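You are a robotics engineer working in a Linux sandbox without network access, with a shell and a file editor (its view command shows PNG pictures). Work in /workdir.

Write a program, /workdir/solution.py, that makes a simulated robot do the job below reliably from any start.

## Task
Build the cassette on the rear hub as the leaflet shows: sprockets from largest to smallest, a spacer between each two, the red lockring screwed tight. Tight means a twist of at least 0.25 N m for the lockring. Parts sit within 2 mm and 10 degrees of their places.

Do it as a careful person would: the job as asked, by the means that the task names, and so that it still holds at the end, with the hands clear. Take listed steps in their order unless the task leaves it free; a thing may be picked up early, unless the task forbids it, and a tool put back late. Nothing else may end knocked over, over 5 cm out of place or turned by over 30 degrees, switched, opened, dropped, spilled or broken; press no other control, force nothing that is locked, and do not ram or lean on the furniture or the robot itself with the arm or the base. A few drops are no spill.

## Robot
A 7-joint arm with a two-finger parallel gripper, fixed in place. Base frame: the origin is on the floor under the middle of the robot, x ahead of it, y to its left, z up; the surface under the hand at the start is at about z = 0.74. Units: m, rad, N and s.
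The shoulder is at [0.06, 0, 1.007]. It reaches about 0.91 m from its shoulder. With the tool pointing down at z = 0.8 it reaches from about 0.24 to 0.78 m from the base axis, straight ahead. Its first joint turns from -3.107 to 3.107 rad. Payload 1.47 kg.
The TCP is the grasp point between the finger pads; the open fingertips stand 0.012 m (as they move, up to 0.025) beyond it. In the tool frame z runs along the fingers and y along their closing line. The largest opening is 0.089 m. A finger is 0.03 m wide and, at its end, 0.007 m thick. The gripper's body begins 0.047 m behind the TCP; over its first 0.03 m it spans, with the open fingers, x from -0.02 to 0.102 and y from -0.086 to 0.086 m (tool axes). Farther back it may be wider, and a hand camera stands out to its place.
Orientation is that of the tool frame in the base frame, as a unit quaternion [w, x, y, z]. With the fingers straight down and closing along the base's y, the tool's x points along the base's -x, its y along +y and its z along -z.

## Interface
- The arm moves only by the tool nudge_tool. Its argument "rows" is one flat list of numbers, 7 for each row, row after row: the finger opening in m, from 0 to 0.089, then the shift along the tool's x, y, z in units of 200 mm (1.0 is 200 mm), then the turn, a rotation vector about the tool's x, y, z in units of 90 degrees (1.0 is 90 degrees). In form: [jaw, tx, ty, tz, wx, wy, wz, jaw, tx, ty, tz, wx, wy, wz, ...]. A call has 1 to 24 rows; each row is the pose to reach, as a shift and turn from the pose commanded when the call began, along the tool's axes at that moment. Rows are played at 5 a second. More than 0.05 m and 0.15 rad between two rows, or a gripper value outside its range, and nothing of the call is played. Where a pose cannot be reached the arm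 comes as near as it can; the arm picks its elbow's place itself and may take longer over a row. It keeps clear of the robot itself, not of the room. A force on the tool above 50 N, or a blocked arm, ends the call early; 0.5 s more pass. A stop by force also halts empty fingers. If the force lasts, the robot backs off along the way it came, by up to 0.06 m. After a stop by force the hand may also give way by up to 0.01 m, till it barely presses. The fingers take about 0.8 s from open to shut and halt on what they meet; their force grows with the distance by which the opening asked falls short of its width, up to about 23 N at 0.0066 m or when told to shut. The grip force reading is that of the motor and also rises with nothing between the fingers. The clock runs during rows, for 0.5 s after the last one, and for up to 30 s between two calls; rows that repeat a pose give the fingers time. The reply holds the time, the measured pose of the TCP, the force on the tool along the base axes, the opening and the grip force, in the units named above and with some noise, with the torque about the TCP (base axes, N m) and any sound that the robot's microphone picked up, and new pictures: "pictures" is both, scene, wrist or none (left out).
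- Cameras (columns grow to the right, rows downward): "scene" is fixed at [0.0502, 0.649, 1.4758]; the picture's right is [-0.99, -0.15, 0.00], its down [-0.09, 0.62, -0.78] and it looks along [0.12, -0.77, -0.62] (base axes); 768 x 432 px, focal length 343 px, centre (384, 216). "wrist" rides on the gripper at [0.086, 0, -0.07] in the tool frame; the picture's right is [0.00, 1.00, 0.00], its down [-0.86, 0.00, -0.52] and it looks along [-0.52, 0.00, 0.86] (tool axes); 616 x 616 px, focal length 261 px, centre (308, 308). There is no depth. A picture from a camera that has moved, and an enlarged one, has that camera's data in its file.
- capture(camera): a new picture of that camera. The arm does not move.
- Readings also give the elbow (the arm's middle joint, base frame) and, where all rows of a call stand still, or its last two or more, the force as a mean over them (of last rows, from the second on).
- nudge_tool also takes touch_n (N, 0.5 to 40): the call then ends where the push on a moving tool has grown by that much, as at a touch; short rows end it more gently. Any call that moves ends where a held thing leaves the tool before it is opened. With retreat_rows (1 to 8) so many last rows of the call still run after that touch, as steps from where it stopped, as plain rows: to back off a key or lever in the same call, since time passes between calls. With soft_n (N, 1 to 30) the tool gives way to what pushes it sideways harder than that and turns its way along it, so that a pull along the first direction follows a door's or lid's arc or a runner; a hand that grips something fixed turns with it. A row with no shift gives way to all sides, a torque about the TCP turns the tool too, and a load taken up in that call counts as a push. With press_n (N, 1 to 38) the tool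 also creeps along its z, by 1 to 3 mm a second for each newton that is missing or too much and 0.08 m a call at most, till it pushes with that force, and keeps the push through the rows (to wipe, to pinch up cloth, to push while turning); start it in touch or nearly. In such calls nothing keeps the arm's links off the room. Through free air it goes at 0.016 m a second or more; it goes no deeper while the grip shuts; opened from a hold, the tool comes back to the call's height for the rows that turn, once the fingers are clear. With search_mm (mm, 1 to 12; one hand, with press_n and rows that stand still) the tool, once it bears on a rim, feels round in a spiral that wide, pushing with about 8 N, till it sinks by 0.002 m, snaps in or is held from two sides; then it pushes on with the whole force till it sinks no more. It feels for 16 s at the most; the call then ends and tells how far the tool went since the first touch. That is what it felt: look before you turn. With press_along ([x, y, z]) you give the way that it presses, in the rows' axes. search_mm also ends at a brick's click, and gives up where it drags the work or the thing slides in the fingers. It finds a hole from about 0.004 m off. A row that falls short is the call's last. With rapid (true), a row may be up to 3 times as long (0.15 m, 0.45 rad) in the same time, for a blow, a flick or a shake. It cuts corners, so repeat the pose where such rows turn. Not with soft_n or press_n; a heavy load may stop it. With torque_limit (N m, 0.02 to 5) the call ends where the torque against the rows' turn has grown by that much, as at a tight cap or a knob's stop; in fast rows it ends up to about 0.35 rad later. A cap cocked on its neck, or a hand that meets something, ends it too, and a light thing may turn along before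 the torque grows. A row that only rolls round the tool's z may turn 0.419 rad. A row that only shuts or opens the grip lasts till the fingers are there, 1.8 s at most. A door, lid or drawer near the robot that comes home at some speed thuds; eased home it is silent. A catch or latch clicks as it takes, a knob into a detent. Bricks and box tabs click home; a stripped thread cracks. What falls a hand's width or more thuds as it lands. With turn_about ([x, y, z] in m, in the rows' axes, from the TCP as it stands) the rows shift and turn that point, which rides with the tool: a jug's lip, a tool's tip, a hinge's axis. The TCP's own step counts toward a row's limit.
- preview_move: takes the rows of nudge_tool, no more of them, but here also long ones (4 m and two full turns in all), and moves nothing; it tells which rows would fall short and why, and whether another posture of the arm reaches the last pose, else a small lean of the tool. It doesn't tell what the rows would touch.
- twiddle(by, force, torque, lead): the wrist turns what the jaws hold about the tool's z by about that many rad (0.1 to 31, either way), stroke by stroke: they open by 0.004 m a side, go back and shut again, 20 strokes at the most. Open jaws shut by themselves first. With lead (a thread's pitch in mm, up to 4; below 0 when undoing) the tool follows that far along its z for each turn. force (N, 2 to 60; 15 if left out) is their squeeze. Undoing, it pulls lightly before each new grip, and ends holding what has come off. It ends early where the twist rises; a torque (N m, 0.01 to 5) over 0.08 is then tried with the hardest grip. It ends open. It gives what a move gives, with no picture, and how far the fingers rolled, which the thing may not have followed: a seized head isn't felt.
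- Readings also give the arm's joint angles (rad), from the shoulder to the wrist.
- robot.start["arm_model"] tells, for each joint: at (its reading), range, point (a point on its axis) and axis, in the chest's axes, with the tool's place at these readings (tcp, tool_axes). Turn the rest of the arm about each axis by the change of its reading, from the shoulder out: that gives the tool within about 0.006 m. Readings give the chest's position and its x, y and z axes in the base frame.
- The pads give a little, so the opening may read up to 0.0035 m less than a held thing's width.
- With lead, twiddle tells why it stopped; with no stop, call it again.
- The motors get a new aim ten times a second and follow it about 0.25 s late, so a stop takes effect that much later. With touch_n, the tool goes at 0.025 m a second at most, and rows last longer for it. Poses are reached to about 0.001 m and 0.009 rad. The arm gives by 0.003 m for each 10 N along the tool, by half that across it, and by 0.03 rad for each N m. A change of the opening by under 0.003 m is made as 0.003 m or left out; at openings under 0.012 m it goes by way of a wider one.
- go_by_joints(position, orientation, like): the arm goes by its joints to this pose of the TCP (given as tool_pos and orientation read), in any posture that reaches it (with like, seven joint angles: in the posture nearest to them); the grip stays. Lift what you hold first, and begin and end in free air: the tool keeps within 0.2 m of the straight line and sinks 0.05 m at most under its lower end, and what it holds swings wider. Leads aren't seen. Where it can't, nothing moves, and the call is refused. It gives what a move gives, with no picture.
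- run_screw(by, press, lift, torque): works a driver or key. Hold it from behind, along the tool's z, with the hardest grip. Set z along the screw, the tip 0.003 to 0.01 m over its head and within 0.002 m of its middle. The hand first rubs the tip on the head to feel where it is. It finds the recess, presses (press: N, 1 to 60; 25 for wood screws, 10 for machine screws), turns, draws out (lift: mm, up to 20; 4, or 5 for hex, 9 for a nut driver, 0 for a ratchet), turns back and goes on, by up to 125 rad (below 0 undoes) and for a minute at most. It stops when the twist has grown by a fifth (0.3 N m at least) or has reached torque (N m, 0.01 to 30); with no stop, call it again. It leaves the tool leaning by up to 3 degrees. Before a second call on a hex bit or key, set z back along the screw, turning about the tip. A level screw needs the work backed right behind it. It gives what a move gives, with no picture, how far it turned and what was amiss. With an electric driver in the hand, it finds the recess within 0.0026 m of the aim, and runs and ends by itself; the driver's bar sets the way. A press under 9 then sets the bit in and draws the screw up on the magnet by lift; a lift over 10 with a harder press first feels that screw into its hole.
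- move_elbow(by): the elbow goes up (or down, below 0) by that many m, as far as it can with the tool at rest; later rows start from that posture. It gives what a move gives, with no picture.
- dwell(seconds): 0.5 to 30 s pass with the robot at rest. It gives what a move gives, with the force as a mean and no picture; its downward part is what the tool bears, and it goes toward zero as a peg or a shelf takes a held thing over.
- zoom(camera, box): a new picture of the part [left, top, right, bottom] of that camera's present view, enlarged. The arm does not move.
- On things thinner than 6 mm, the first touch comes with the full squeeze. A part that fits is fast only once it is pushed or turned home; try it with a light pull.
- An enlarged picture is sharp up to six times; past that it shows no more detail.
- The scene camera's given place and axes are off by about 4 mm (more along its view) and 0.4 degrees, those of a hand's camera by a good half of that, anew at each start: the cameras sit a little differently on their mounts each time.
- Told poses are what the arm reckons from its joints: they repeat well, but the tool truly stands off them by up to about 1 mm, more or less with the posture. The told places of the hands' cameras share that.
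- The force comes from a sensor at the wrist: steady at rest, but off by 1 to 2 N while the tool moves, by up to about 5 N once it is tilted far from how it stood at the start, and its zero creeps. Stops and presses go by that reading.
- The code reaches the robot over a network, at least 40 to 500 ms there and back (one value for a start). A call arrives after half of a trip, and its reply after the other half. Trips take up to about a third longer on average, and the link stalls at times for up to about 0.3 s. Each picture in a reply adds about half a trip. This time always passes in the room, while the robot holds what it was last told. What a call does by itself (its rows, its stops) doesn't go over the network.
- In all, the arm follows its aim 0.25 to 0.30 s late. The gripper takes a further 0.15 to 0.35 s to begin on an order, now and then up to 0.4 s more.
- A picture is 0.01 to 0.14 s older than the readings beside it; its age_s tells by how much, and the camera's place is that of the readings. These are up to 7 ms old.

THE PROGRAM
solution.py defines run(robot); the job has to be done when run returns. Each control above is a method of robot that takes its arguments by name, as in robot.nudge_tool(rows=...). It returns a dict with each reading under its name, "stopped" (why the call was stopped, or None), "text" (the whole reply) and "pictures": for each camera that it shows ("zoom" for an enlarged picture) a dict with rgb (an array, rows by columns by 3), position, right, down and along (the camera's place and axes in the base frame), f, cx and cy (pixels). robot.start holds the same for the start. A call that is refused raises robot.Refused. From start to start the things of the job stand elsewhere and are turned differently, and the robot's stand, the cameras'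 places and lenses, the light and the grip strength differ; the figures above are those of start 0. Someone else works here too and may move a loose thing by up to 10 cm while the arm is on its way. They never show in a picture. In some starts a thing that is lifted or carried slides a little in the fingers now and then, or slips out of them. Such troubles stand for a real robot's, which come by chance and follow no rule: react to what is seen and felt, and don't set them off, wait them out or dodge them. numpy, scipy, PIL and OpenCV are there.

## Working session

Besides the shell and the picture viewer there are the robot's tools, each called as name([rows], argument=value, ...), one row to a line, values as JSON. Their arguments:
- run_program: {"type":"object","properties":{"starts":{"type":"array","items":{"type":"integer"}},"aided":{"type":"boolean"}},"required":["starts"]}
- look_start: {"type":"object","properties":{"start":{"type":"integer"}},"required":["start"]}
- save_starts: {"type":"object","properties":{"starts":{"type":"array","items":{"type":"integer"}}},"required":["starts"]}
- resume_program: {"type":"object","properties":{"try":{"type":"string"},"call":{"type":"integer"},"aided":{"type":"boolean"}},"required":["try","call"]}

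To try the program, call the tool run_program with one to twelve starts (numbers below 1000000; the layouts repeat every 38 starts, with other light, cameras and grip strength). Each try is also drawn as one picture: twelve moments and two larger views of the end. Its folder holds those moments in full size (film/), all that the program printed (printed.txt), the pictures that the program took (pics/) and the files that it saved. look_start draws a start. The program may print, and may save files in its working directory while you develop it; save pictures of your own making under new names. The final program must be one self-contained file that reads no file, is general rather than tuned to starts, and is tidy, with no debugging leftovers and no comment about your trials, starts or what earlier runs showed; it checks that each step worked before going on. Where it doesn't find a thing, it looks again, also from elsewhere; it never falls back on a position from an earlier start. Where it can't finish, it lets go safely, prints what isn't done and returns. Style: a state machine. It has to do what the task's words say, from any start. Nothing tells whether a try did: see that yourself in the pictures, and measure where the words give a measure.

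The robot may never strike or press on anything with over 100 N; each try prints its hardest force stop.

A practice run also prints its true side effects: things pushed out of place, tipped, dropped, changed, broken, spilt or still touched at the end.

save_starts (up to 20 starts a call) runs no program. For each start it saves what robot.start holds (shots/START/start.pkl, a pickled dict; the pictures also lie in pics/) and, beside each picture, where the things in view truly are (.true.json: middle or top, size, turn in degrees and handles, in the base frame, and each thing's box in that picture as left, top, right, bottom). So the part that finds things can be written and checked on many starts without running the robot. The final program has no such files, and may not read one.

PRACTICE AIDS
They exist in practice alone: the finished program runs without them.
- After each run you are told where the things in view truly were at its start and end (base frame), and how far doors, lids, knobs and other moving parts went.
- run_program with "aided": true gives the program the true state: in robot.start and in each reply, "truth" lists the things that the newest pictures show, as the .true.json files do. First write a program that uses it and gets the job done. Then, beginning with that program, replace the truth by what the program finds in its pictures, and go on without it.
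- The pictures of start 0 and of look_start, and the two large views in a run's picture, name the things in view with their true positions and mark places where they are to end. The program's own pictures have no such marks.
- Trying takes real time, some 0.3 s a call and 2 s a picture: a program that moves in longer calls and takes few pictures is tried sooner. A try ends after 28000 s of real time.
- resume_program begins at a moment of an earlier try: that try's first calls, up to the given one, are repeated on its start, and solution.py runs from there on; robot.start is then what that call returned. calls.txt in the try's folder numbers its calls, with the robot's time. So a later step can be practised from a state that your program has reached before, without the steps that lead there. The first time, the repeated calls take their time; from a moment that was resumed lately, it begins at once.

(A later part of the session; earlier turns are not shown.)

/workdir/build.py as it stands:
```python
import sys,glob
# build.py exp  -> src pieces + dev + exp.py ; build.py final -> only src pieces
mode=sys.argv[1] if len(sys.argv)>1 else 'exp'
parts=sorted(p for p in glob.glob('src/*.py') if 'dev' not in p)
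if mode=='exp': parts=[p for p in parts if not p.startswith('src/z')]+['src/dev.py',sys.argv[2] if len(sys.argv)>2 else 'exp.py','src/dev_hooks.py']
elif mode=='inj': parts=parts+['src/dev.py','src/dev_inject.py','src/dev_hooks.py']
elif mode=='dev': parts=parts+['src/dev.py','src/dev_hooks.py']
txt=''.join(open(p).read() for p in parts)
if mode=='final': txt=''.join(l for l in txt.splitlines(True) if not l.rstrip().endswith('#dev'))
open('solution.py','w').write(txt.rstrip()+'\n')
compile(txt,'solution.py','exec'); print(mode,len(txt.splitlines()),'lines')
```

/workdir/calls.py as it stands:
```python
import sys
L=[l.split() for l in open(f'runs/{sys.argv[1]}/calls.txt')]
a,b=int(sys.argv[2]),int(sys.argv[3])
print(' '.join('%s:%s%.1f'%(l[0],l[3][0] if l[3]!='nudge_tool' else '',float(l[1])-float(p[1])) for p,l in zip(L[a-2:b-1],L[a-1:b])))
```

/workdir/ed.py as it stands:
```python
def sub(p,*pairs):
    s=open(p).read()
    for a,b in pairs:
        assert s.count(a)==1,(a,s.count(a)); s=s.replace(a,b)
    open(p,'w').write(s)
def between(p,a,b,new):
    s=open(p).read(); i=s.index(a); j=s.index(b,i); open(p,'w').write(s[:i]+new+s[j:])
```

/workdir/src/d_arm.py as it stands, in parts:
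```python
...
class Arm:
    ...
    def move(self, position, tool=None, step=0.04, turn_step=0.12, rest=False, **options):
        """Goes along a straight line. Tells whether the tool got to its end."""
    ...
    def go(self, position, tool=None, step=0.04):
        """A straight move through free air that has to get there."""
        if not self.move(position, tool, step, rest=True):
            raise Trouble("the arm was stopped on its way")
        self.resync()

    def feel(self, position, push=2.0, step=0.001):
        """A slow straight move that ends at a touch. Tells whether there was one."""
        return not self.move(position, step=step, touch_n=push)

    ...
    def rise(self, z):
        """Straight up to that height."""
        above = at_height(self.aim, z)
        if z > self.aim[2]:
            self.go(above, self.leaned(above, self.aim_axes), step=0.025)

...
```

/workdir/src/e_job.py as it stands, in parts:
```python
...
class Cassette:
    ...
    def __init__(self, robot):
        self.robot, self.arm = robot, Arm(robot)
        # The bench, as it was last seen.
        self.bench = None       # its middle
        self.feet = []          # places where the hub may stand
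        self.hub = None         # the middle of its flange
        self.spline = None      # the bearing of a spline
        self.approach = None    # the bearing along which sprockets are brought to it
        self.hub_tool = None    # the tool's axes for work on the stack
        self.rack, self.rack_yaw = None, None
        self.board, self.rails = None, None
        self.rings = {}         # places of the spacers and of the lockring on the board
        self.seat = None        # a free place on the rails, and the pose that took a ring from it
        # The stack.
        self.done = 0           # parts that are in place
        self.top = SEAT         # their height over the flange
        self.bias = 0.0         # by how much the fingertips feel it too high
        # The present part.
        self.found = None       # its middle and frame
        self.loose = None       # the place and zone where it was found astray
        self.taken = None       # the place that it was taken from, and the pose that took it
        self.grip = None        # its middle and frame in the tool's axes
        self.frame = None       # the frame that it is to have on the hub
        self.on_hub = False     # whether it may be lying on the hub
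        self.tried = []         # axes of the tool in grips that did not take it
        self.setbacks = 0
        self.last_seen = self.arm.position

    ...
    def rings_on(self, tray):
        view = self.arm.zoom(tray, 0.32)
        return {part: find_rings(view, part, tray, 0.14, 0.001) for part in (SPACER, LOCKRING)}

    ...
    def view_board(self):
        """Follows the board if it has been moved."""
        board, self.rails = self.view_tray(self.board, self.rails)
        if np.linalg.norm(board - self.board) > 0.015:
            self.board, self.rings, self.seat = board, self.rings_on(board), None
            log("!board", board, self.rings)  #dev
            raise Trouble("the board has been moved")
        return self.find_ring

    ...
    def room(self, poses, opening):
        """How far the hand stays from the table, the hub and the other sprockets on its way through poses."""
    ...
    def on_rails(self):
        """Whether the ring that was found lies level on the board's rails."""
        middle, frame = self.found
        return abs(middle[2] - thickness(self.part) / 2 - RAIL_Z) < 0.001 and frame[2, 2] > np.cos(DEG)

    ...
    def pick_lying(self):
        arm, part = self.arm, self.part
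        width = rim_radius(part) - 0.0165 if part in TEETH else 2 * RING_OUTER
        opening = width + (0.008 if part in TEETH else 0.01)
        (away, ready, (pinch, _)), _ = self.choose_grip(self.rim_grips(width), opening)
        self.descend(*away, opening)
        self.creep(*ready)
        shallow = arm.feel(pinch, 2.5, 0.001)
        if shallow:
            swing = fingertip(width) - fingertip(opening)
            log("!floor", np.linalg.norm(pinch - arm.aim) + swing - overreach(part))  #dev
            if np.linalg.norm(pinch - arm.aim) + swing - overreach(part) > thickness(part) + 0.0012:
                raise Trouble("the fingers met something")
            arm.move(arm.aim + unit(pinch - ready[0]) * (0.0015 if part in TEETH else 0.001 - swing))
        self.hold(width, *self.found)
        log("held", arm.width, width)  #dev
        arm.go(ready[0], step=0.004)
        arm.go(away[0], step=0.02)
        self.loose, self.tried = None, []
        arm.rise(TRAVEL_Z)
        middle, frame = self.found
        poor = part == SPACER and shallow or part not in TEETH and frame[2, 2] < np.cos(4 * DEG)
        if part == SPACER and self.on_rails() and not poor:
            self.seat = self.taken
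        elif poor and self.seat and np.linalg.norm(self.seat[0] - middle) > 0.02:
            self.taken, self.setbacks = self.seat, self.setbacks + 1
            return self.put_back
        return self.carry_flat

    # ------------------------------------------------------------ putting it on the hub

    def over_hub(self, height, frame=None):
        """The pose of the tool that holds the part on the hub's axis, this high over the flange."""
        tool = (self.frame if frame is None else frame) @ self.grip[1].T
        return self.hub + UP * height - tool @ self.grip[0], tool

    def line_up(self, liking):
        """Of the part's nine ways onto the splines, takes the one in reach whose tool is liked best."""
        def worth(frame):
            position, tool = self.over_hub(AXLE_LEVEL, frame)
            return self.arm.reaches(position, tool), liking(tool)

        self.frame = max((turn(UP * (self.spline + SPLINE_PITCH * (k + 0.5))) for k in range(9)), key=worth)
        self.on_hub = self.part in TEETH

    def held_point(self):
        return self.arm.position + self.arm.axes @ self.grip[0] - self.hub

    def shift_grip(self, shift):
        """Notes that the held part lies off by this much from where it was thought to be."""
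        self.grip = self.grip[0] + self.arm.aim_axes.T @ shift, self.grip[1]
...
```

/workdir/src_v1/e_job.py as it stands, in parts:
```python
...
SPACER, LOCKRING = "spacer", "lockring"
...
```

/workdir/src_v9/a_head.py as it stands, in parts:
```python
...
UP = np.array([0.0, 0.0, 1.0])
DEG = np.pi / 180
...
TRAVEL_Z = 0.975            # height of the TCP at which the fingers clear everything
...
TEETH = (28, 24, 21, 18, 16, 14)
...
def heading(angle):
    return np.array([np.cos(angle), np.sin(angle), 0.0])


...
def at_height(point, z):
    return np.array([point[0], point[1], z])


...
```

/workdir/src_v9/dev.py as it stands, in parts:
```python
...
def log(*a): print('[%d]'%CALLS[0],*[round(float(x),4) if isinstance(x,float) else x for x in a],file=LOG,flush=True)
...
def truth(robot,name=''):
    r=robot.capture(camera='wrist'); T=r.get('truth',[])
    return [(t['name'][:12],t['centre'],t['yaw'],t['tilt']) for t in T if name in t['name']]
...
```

```bash
cd /workdir
for b in 051 053 054 055 056 060 066; do echo $b carries $(cat runs/${b}_*/log.txt | grep -c "held 0.04") shifted $(cat runs/${b}_*/log.txt | grep -c "shifted") notfelt $(cat runs/${b}_*/log.txt | grep -c "axle not felt"); done; diff <(sed 's/ *#dev//' runs/053_start150/solution.py | sed -n '/^class Arm/,/def reaches/p') <(sed -n '/^class Arm/,/def reaches/p' src/d_arm.py) | head -40;  diff <(sed -n '/def rim_grips/,/def feel_top/p' runs/053_start150/solution.py) <(sed -n '/def rim_grips/,/def feel_top/p' src/e_job.py); grep -B7 shifted runs/066_start162/log.txt | cut -c1-110
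```

```text
051 carries 29 shifted 4 notfelt 1
053 carries 71 shifted 1 notfelt 1
054 carries 50 shifted 4 notfelt 5
055 carries 47 shifted 5 notfelt 4
056 carries 19 shifted 1 notfelt 1
060 carries 33 shifted 3 notfelt 2
066 carries 20 shifted 2 notfelt 2
74,79c74,80
<     def press(self, force, twist=0.0):
<         """Pushes along the tool with that force, and turns about its axis meanwhile."""
<         if twist:
<             self.move(self.aim, self.aim_axes @ turn(UP * twist), turn_step=0.04, press_n=force)
<         self.read(self.robot.nudge_tool(rows=[self.jaw, 0, 0, 0, 0, 0, 0] * 6, press_n=force))
<         self.aim = self.position
---
>     def press(self, force, twist):
>         """Pushes down with that force, and turns a little about the tool's axis meanwhile."""
>         shares = (np.arange(1, 8) / 4).clip(0, 1)
>         rows = [float(v) for share in shares for v in (self.jaw, 0, 0, 0, 0, 0, share * twist / (np.pi / 2))]
>         self.read(self.robot.nudge_tool(rows=rows, press_n=force))
>         self.aim, self.aim_axes = at_height(self.aim, self.position[2]), self.aim_axes @ turn(UP * twist)
>         self.resync(0.004, 0.03)
9c9
<             leans, sides, outward = (-45, -35, -25, 25, 35, 45), (1, -1), rim_radius(part) - width / 2
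---
>             leans, sides, outward = np.r_[-65:-20:10, 25:70:10], (1, -1), rim_radius(part) - width / 2
36c36
<         (away, ready, (pinch, tool)), _ = self.choose_grip(self.rim_grips(width), opening)
---
>         (away, ready, (pinch, _)), _ = self.choose_grip(self.rim_grips(width), opening)
[208] pressed 0.0003 0.0189
[209] == part spacer
[211] ring [array([ 0.5729, -0.2962,  0.7588])] [ 0.5699 -0.2933  0.7588]
[211] grip [ 0.  0. -1.] -111.0 0.0327
[217] held 0.0413 0.042
[223] lowered 0.0499 0.0496
[226] !axle not felt
[226] TROUBLE fit_flat it has shifted in the fingers [ 0.6098 -0.1     0.9197] 538.6
--
[310] pressed 0.0001 0.0241
[311] == part spacer
[313] ring [array([ 0.6703, -0.2529,  0.7588])] [ 0.6674 -0.2503  0.7588]
[313] grip [ 0.  0. -1.] -111.0 0.0327
[319] held 0.0413 0.042
[325] lowered 0.0493 0.0496
[328] !axle not felt
[328] TROUBLE fit_flat it has shifted in the fingers [ 0.6102 -0.1002  0.9198] 806.0
```

```bash
cd /workdir && ls runs/067_start182/pics | grep png | tail -60 | tr '\n' ' '; python3 calls.py 067_start182 300 480
```

```text
000_scene.png 000_wrist.png 004_wrist.png 005_zoom.png 006_zoom.png 008_zoom.png 011_zoom.png 013_zoom.png 016_zoom.png 018_zoom.png 021_zoom.png 023_wrist.png 026_zoom.png 070_zoom.png 111_wrist.png 113_zoom.png 158_zoom.png 193_wrist.png 195_zoom.png 229_zoom.png 263_wrist.png 265_zoom.png 297_zoom.png 329_wrist.png 332_zoom.png 363_zoom.png 382_zoom.png 384_zoom.png 387_zoom.png 389_zoom.png 391_zoom.png 393_zoom.png 395_zoom.png 406_zoom.png 408_zoom.png 418_zoom.png 420_zoom.png 431_zoom.png 433_zoom.png 442_zoom.png 445_zoom.png 454_zoom.png 456_zoom.png 467_zoom.png 469_zoom.png 478_zoom.png 480_zoom.png 492_zoom.png 494_zoom.png 505_zoom.png 507_zoom.png 521_zoom.png 523_zoom.png 300:1.6 301:3.2 302:1.5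 303:2.8 304:1.9 305:g3.0 306:1.6 307:5.3 308:2.5 309:1.7 310:1.8 311:g1.8 312:z0.4 313:g2.9 314:1.8 315:1.1 316:5.4 317:3.6 318:1.1 319:2.2 320:2.0 321:2.5 322:2.2 323:g2.7 324:3.5 325:2.1 326:2.3 327:1.8 328:1.9 329:g2.3 330:z0.4 331:g2.4 332:z0.3 333:g2.9 334:z0.4 335:g8.1 336:z0.4 337:g2.9 338:z0.4 339:g5.5 340:z0.3 341:g2.9 342:z0.5 343:g5.4 344:4.3 345:5.3 346:1.4 347:2.0 348:2.3 349:2.7 350:2.2 351:g1.8 352:z0.4 353:g2.9 354:z0.4 355:g4.5 356:4.3 357:5.4 358:1.6 359:1.9 360:2.3 361:2.7 362:2.2 363:g3.4 364:z0.3 365:g3.0 366:z0.4 367:g4.7 368:4.3 369:5.3 370:1.5 371:1.9 372:2.6 373:2.8 374:2.1 375:g2.2 376:z0.4 377:g2.9 378:z0.5 379:g5.5 380:4.3 381:5.6 382:1.9 383:2.4 384:2.7 385:2.1 386:g1.8 387:z0.4 388:g2.9 389:z0.4 390:g4.7 391:4.3 392:5.7 393:1.8 394:2.5 395:2.8 396:2.1 397:g2.1 398:z0.3 399:g2.9 400:z0.5 401:g4.7 402:4.4 403:5.4 404:1.7 405:2.0 406:2.3 407:2.7 408:2.0 409:g3.5 410:z0.4 411:g2.8 412:z0.4 413:g7.4 414:5.1 415:5.4 416:1.9 417:2.4 418:2.8 419:2.2 420:g2.9 421:z0.4 422:g2.9 423:z0.4 424:g4.5 425:4.5 426:5.3 427:2.0 428:1.4 429:2.0 430:2.3 431:2.8 432:2.1 433:g2.4 434:z0.4 435:g2.9 436:z0.3 437:g5.3 438:5.3 439:5.3 440:1.1 441:1.5 442:2.0 443:2.5 444:2.9 445:2.2 446:g3.9 447:z0.4 448:g2.8 449:z0.5 450:g6.5 451:5.3 452:5.3 453:1.2 454:3.1 455:1.2 456:1.6 457:2.0 458:2.6 459:3.0 460:1.9 461:g2.3 462:z0.5 463:g2.9 464:z0.4 465:g5.9 466:5.0 467:5.3 468:3.0 469:1.1 470:1.9 471:1.8 472:2.6 473:2.1 474:g2.6 475:6.2 476:3.2 477:4.5 478:1.9 479:2.4 480:2.7
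```

```bash
cd /workdir && python3 - <<'E'
import cv2,numpy as np
ims=[cv2.resize(cv2.imread(f'/workdir/runs/067_start182/pics/{n}_zoom.png'),(330,330)) for n in ('363','389','393','395','406','456','505','523')]
cv2.imwrite('/workdir/v/a.png',np.vstack([np.hstack(ims[:4]),np.hstack(ims[4:])]))
E
cat > exp.py <<'E'
def T(robot):
    return [(t['centre'],t['yaw'],t['tilt']) for t in robot.capture(camera='scene').get('truth',[])+robot.capture(camera='wrist').get('truth',[]) if t['name'] in('sprocket spacer','spacer board') and t['centre'][2]<.85]
def run(robot):
    s=robot.start; log(s['stopped'],s['tool_pos'],s['wrist_force'],s['gripper_width'],s['orientation']); log(T(robot))
E
python3 build.py exp
```

```text
exp 1654 lines
```

View /workdir/v/a.png

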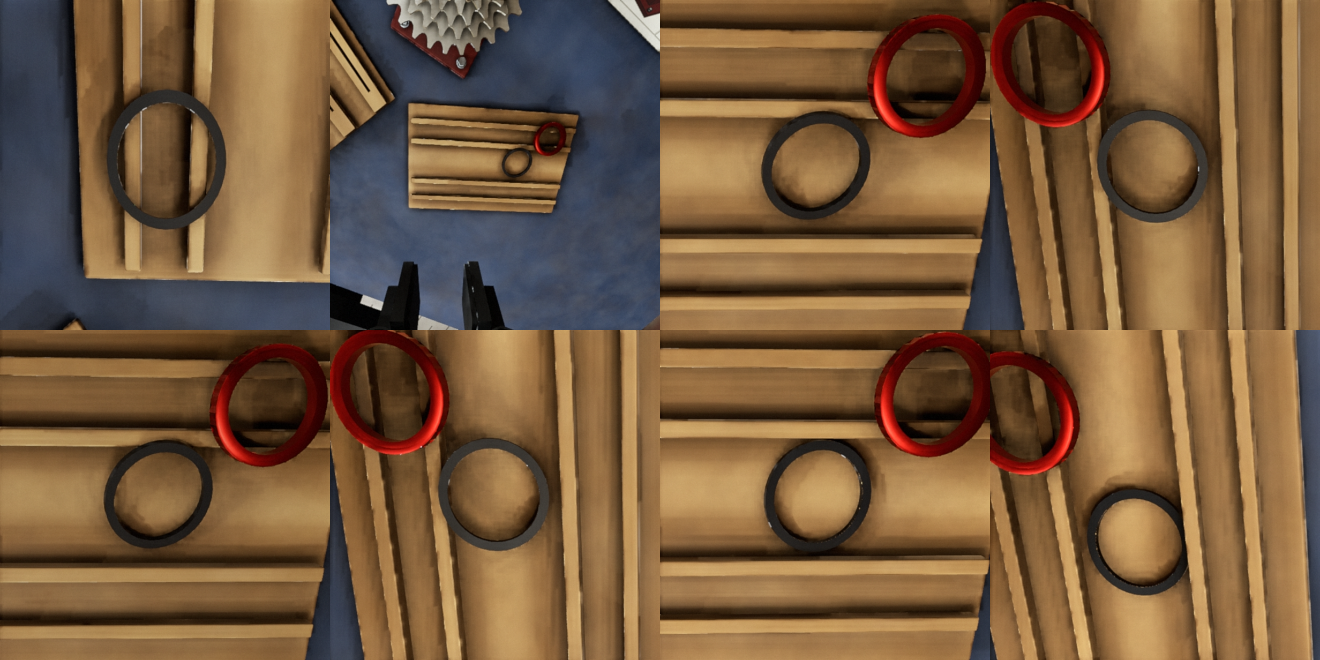

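resume_program(try="067_start182", call=325, aided=true)

```text
start 182: the program ran to its end; ended at 823 s after 2 calls; force stops 0; side effects: none; picture: runs/068_start182/film.png
truly, at the start (base frame, m): twenty-eight tooth sprocket middle [0.565, 0.08, 0.806], turned -118.0 degrees; sprocket spacer middle [0.482, -0.083, 0.759], turned -64.0 degrees; twenty-four tooth sprocket middle [0.623, 0.191, 0.798], turned -118.0 degrees; sprocket spacer middle [0.515, -0.15, 0.759], turned -64.0 degrees; twenty-one tooth sprocket middle [0.579, 0.214, 0.793], turned -118.0 degrees; sprocket spacer middle [0.548, -0.218, 0.759], turned -64.0 degrees; eighteen tooth sprocket middle [0.521, 0.103, 0.787], turned -118.0 degrees; sprocket spacer middle [0.55, -0.05, 0.759], turned -64.0 degrees; sixteen tooth sprocket middle [0.479, 0.126, 0.783], turned -118.0 degrees; sprocket spacer middle [0.583, -0.117, 0.759], turned -64.0 degrees; fourteen tooth sprocket middle [0.537, 0.236, 0.779], turned -118.0 degrees; lockring middle [0.616, -0.184, 0.761], turned -64.0 degrees
truly, at the end (base frame, m): twenty-eight tooth sprocket middle [0.66, 0.0, 0.859], turned 149.0 degrees; twenty-four tooth sprocket middle [0.66, 0.0, 0.864], turned 150.0 degrees; twenty-one tooth sprocket middle [0.66, 0.0, 0.87], turned 150.0 degrees; eighteen tooth sprocket middle [0.66, 0.0, 0.875], turned 150.0 degrees; sprocket spacer middle [0.571, -0.167, 0.755], turned -164.0 degrees; sixteen tooth sprocket middle [0.66, 0.0, 0.881], turned 150.0 degrees; fourteen tooth sprocket middle [0.537, 0.236, 0.779], turned -118.0 degrees; lockring middle [0.617, -0.185, 0.761], turned -64.0 degrees; spacer board middle [0.55, -0.134, 0.748], turned -64.0 degrees; leaflet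 middle [0.863, -0.105, 0.873], turned -90.0 degrees; sprocket rack middle [0.551, 0.155, 0.751], turned -118.0 degrees
```

```bash
cd /workdir && cut -c1-420 runs/068*/log.txt; grep -h -A6 "grip.* -1[34][0-9]\.\|!floor" runs/05[056]_start144/log.txt | grep -B1 -A5 "floor" | grep -E "floor|held 0.04|TROUBLE|ring " | cut -c1-110 | head -14
```

```text
[0] None [0.5838, -0.1179, 0.9121] [0.1, -0.1, -0.1] 0.0407 [0.0, 0.852, -0.524, -0.001]
[2] [([0.571, -0.167, 0.755], -164.0, 167), ([0.55, -0.134, 0.748], -64.0, 0), ([0.571, -0.167, 0.755], -164.0, 167), ([0.55, -0.134, 0.748], -64.0, 0)]
[311] !floor 0.0003
[313] held 0.0417 0.042
[325] ring [array([ 0.5849, -0.1189,  0.7588])] [ 0.5832 -0.1174  0.7588]
[331] held 0.0417 0.042
[424] !floor 0.0004
[433] TROUBLE fit_flat it slipped out of the fingers [ 0.6408 -0.0168  0.9215] 1058.0
[455] !floor -0.0
[457] held 0.0417 0.042
[469] ring [array([ 0.5838, -0.119 ,  0.7588])] [ 0.5831 -0.1175  0.7588]
[474] held 0.0417 0.042
[550] !floor 0.0004
```

```bash
cd /workdir
python3 - <<'E'
from ed import *
p='src/e_job.py'
sub(p,('''        self.seat = None        # a free place on the rails, and the pose that took a ring from it
''','''        self.seats = []         # free places on the rails, each with the pose that took a ring from it
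'''),
('self.board, self.rings, self.seat = board, self.rings_on(board), None','self.board, self.rings, self.seats = board, self.rings_on(board), []'))
between(p,'''        log("held", arm.width, width)''','    # ------------------------------------------------------------ putting it on the hub','''        log("held", arm.width, width)  #dev
        middle, frame = self.found
        poor = part == SPACER and shallow or part not in TEETH and frame[2, 2] < np.cos(4 * DEG)
        seats = sorted((seat for seat in self.seats if poor and np.linalg.norm(seat[0] - middle) > 0.02),
                       key=lambda seat: np.linalg.norm(seat[0] - middle) + 10 * self.across_rails(seat[0]))
        if seats and self.on_rails() and self.across_rails(seats[0][0]) < 0.006:
            self.slide_ring(seats[0][0])
            return self.back_off
        arm.go(ready[0], step=0.004)
        arm.go(away[0], step=0.02)
        self.loose, self.tried = None, []
        arm.rise(TRAVEL_Z)
        if seats:
            self.taken, self.setbacks = seats[0], self.setbacks + 1
            return self.put_back
        if part == SPACER and self.on_rails() and not poor:
            self.seats.append(self.taken)
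        return self.carry_flat

    def across_rails(self, place):
        """How far a place lies to the side of the ring that was found."""
        return abs((place - self.found[0]) @ heading(self.rails + np.pi / 2))

    def slide_ring(self, place):
        """Takes a spacer that is held only by its upper edge along the rails, to a place with more room."""
        arm, goal = self.arm, self.arm.aim + at_height(place - self.found[0], 0.0)
        self.rings[SPACER].append(place)
        self.taken, self.loose, self.tried, self.setbacks = None, None, [], self.setbacks + 1
        arm.holding = None
        arm.move(arm.aim + UP * 0.0015)
        arm.move(goal + UP * 0.0015, step=0.005, touch_n=3.0)
        arm.feel(arm.aim - UP * 0.002)
        log("!slid", arm.aim - goal, arm.width)  #dev

''')
E
python3 - <<'E'
import sys; sys.path.insert(0,'/workdir'); import t_col,numpy as np
for i,hub in ((4,None),(30,(.66,0))):
    G=[t for t in t_col.truth(i) if t['name'] in('sprocket spacer','lockring')]; print(i,[(t['name'][:2],t['centre'][:2]) for t in G],G[0]['yaw'])
E
python3 build.py dev
```

```text
4 [('sp', [0.485, -0.336]), ('sp', [0.521, -0.402]), ('sp', [0.557, -0.468]), ('sp', [0.551, -0.3]), ('sp', [0.587, -0.365]), ('lo', [0.624, -0.431])] -61.0
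30 [('sp', [0.482, -0.083]), ('sp', [0.515, -0.15]), ('sp', [0.548, -0.218]), ('sp', [0.55, -0.05]), ('sp', [0.583, -0.117]), ('lo', [0.616, -0.184])] -64.0
dev 1680 lines
```

run_program(starts=[182,156,144,118])

```text
start 182: the program ran to its end; ended at 1246 s after 473 calls; force stops 0; side effects: none; picture: runs/069_start182/film.png
truly, at the start (base frame, m): twenty-eight tooth sprocket middle [0.565, 0.08, 0.806], turned -118.0 degrees; sprocket spacer middle [0.482, -0.083, 0.759], turned -64.0 degrees; twenty-four tooth sprocket middle [0.623, 0.191, 0.798], turned -118.0 degrees; sprocket spacer middle [0.515, -0.15, 0.759], turned -64.0 degrees; twenty-one tooth sprocket middle [0.579, 0.214, 0.793], turned -118.0 degrees; sprocket spacer middle [0.548, -0.218, 0.759], turned -64.0 degrees; eighteen tooth sprocket middle [0.521, 0.103, 0.787], turned -118.0 degrees; sprocket spacer middle [0.55, -0.05, 0.759], turned -64.0 degrees; sixteen tooth sprocket middle [0.479, 0.126, 0.783], turned -118.0 degrees; sprocket spacer middle [0.583, -0.117, 0.759], turned -64.0 degrees; fourteen tooth sprocket middle [0.537, 0.236, 0.779], turned -118.0 degrees; lockring middle [0.616, -0.184, 0.761], turned -64.0 degrees
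truly, at the end (base frame, m): twenty-eight tooth sprocket middle [0.66, 0.0, 0.859], turned 150.0 degrees; twenty-four tooth sprocket middle [0.66, 0.0, 0.864], turned 150.0 degrees; twenty-one tooth sprocket middle [0.66, 0.0, 0.87], turned 150.0 degrees; eighteen tooth sprocket middle [0.66, 0.0, 0.875], turned 149.0 degrees; sixteen tooth sprocket middle [0.66, 0.0, 0.881], turned 150.0 degrees; fourteen tooth sprocket middle [0.66, 0.0, 0.886], turned 150.0 degrees; lockring middle [0.66, 0.0, 0.892], turned 2.0 degrees; leaflet middle [0.863, -0.105, 0.873], turned -90.0 degrees; spacer board middle [0.548, -0.133, 0.748], turned -64.0 degrees; sprocket rack middle [0.55, 0.156, 0.751], turned -118.0 degrees
The cassette is built and its lockring is tight.

start 156: the program ran to its end; ended at 1323 s after 536 calls; force stops 0; side effects: none; picture: runs/069_start156/film.png
truly, at the start (base frame, m): twenty-eight tooth sprocket middle [0.725, -0.084, 0.806], turned -109.0 degrees; sprocket spacer middle [0.485, -0.336, 0.759], turned -61.0 degrees; twenty-four tooth sprocket middle [0.766, 0.034, 0.798], turned -109.0 degrees; sprocket spacer middle [0.521, -0.402, 0.759], turned -61.0 degrees; twenty-one tooth sprocket middle [0.719, 0.051, 0.793], turned -109.0 degrees; sprocket spacer middle [0.557, -0.468, 0.759], turned -61.0 degrees; eighteen tooth sprocket middle [0.679, -0.068, 0.787], turned -109.0 degrees; sprocket spacer middle [0.551, -0.3, 0.759], turned -61.0 degrees; sixteen tooth sprocket middle [0.633, -0.052, 0.783], turned -109.0 degrees; sprocket spacer middle [0.587, -0.365, 0.759], turned -61.0 degrees; fourteen tooth sprocket middle [0.674, 0.066, 0.779], turned -109.0 degrees; lockring middle [0.624, -0.431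, 0.761], turned -61.0 degrees
truly, at the end (base frame, m): twenty-eight tooth sprocket middle [0.66, -0.25, 0.859], turned 110.0 degrees; twenty-four tooth sprocket middle [0.66, -0.25, 0.864], turned 110.0 degrees; twenty-one tooth sprocket middle [0.66, -0.25, 0.87], turned 111.0 degrees; eighteen tooth sprocket middle [0.66, -0.25, 0.875], turned 110.0 degrees; sixteen tooth sprocket middle [0.66, -0.25, 0.881], turned 110.0 degrees; fourteen tooth sprocket middle [0.66, -0.25, 0.886], turned 107.0 degrees; lockring middle [0.66, -0.25, 0.892], turned -41.0 degrees; spacer board middle [0.554, -0.383, 0.748], turned -61.0 degrees; leaflet middle [0.949, -0.308, 0.873], turned -98.0 degrees; sprocket rack middle [0.7, -0.012, 0.751], turned -109.0 degrees
spacer: it has shifted in the fingers
spacer: it has shifted in the fingers
The cassette is built and its lockring is tight.

start 144: the program ran to its end; ended at 1206 s after 465 calls; force stops 0; side effects: none; picture: runs/069_start144/film.png
truly, at the start (base frame, m): twenty-eight tooth sprocket middle [0.565, 0.08, 0.806], turned -118.0 degrees; sprocket spacer middle [0.482, -0.083, 0.759], turned -64.0 degrees; twenty-four tooth sprocket middle [0.623, 0.191, 0.798], turned -118.0 degrees; sprocket spacer middle [0.515, -0.15, 0.759], turned -64.0 degrees; twenty-one tooth sprocket middle [0.579, 0.214, 0.793], turned -118.0 degrees; sprocket spacer middle [0.548, -0.218, 0.759], turned -64.0 degrees; eighteen tooth sprocket middle [0.521, 0.103, 0.787], turned -118.0 degrees; sprocket spacer middle [0.55, -0.05, 0.759], turned -64.0 degrees; sixteen tooth sprocket middle [0.479, 0.126, 0.783], turned -118.0 degrees; sprocket spacer middle [0.583, -0.117, 0.759], turned -64.0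 degrees; fourteen tooth sprocket middle [0.537, 0.236, 0.779], turned -118.0 degrees; lockring middle [0.616, -0.184, 0.761], turned -64.0 degrees; spacer board middle [0.549, -0.134, 0.748], turned -64.0 degrees
truly, at the end (base frame, m): twenty-eight tooth sprocket middle [0.66, 0.0, 0.859], turned 150.0 degrees; twenty-four tooth sprocket middle [0.66, 0.0, 0.864], turned 150.0 degrees; twenty-one tooth sprocket middle [0.66, 0.0, 0.87], turned 148.0 degrees; eighteen tooth sprocket middle [0.66, 0.0, 0.875], turned 150.0 degrees; sixteen tooth sprocket middle [0.66, 0.0, 0.881], turned 150.0 degrees; fourteen tooth sprocket middle [0.66, 0.0, 0.886], turned 148.0 degrees; lockring middle [0.66, 0.0, 0.892], turned 0.0 degrees; leaflet middle [0.863, -0.105, 0.873], turned -90.0 degrees; spacer board middle [0.548, -0.132, 0.748], turned -64.0 degrees; sprocket rack middle [0.55, 0.156, 0.751], turned -118.0 degrees
The cassette is built and its lockring is tight.

start 118: the program ran to its end; ended at 1112 s after 479 calls; force stops 0; side effects: none; picture: runs/069_start118/film.png
truly, at the start (base frame, m): twenty-eight tooth sprocket middle [0.725, -0.084, 0.806], turned -109.0 degrees; sprocket spacer middle [0.485, -0.336, 0.759], turned -61.0 degrees; twenty-four tooth sprocket middle [0.766, 0.034, 0.798], turned -109.0 degrees; sprocket spacer middle [0.521, -0.402, 0.759], turned -61.0 degrees; twenty-one tooth sprocket middle [0.719, 0.051, 0.793], turned -109.0 degrees; sprocket spacer middle [0.557, -0.468, 0.759], turned -61.0 degrees; eighteen tooth sprocket middle [0.679, -0.068, 0.787], turned -109.0 degrees; sprocket spacer middle [0.551, -0.3, 0.759], turned -61.0 degrees; sixteen tooth sprocket middle [0.633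, -0.052, 0.783], turned -109.0 degrees; sprocket spacer middle [0.587, -0.365, 0.759], turned -61.0 degrees; fourteen tooth sprocket middle [0.674, 0.066, 0.779], turned -109.0 degrees; lockring middle [0.624, -0.431, 0.761], turned -61.0 degrees
truly, at the end (base frame, m): twenty-eight tooth sprocket middle [0.66, -0.25, 0.859], turned 109.0 degrees; twenty-four tooth sprocket middle [0.66, -0.25, 0.864], turned 109.0 degrees; twenty-one tooth sprocket middle [0.66, -0.25, 0.87], turned 111.0 degrees; eighteen tooth sprocket middle [0.66, -0.25, 0.875], turned 109.0 degrees; sixteen tooth sprocket middle [0.66, -0.25, 0.881], turned 110.0 degrees; fourteen tooth sprocket middle [0.66, -0.25, 0.886], turned 111.0 degrees; lockring middle [0.66, -0.25, 0.892], turned -16.0 degrees; spacer board middle [0.557, -0.387, 0.748], turned -62.0 degrees; leaflet middle [0.949, -0.308, 0.873], turned -98.0 degrees; sprocket rack middle [0.699, -0.011, 0.751], turned -109.0 degrees
The cassette is built and its lockring is tight.
```

```bash
cd /workdir && for s in 182 156 144 118; do echo == $s; grep -E -A5 '!slid' runs/069_start$s/log.txt | cut -c1-100; done
```

```text
== 182
[322] !slid [ 0.     -0.      0.0009] 0.0416
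[325] == part spacer
[327] ring [array([ 0.5841, -0.1194,  0.7588])] [ 0.5841 -0.1176  0.7588]
[327] grip [ 0.  0. -1.] -63.0 0.0165
[332] held 0.0412 0.042
[338] lowered 0.0496 0.0496
== 156
[328] !slid [0.     0.     0.0013] 0.0416
[331] == part spacer
[333] ring [array([ 0.5856, -0.3632,  0.7588])] [ 0.5863 -0.3645  0.7588]
[333] grip [ 0.  0. -1.] -60.0 0.0109
[338] held 0.0412 0.042
[344] lowered 0.0493 0.0496
== 144
[315] !slid [0.     0.     0.0013] 0.0417
[318] == part spacer
[320] ring [array([ 0.5819, -0.119 ,  0.7588])] [ 0.5831 -0.1175  0.7588]
[320] grip [ 0.  0. -1.] -63.0 0.0176
[325] held 0.0411 0.042
[331] lowered 0.0491 0.0496
== 118
[329] !slid [-0.0026  0.0047  0.0012] 0.0412
[332] == part spacer
[334] ring [array([ 0.585 , -0.3616,  0.7588])] [ 0.5875 -0.3659  0.7588]
[334] grip [ 0.  0. -1.] -63.0 0.01
[339] held 0.0412 0.042
[345] lowered 0.0493 0.0496
```

```bash
cd /workdir && python3 - <<'E'
from ed import *
sub('src/e_job.py',('''        arm.move(arm.aim + UP * 0.0015)
        arm.move(goal + UP * 0.0015, step=0.005, touch_n=3.0)
        arm.feel(arm.aim - UP * 0.002)
''','''        arm.move(arm.aim + UP * 0.0025)
        arm.move(goal + UP * 0.0025, step=0.005, touch_n=3.0)
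        arm.feel(arm.aim - UP * 0.003)
'''),
('''        """Takes a spacer that is held only by its upper edge along the rails, to a place with more room."""
''','''        """Takes a spacer that is held only by its upper edge along the rails, to a place with more room.
        It stays so low that it cannot fall, and is looked for afresh."""
'''))
E
python3 build.py final; cp solution.py final_070.py; rm -rf src_v10; cp -r src src_v10; awk 'length>119' solution.py | wc -l; grep -nE "\bseat\b" solution.py | grep -c "self.seat\b"; grep -cE "^\s*(log|snap|truth_of|keep_all|checkpoint)\(" solution.py
```

```text
final 1592 lines
0
0
0
```

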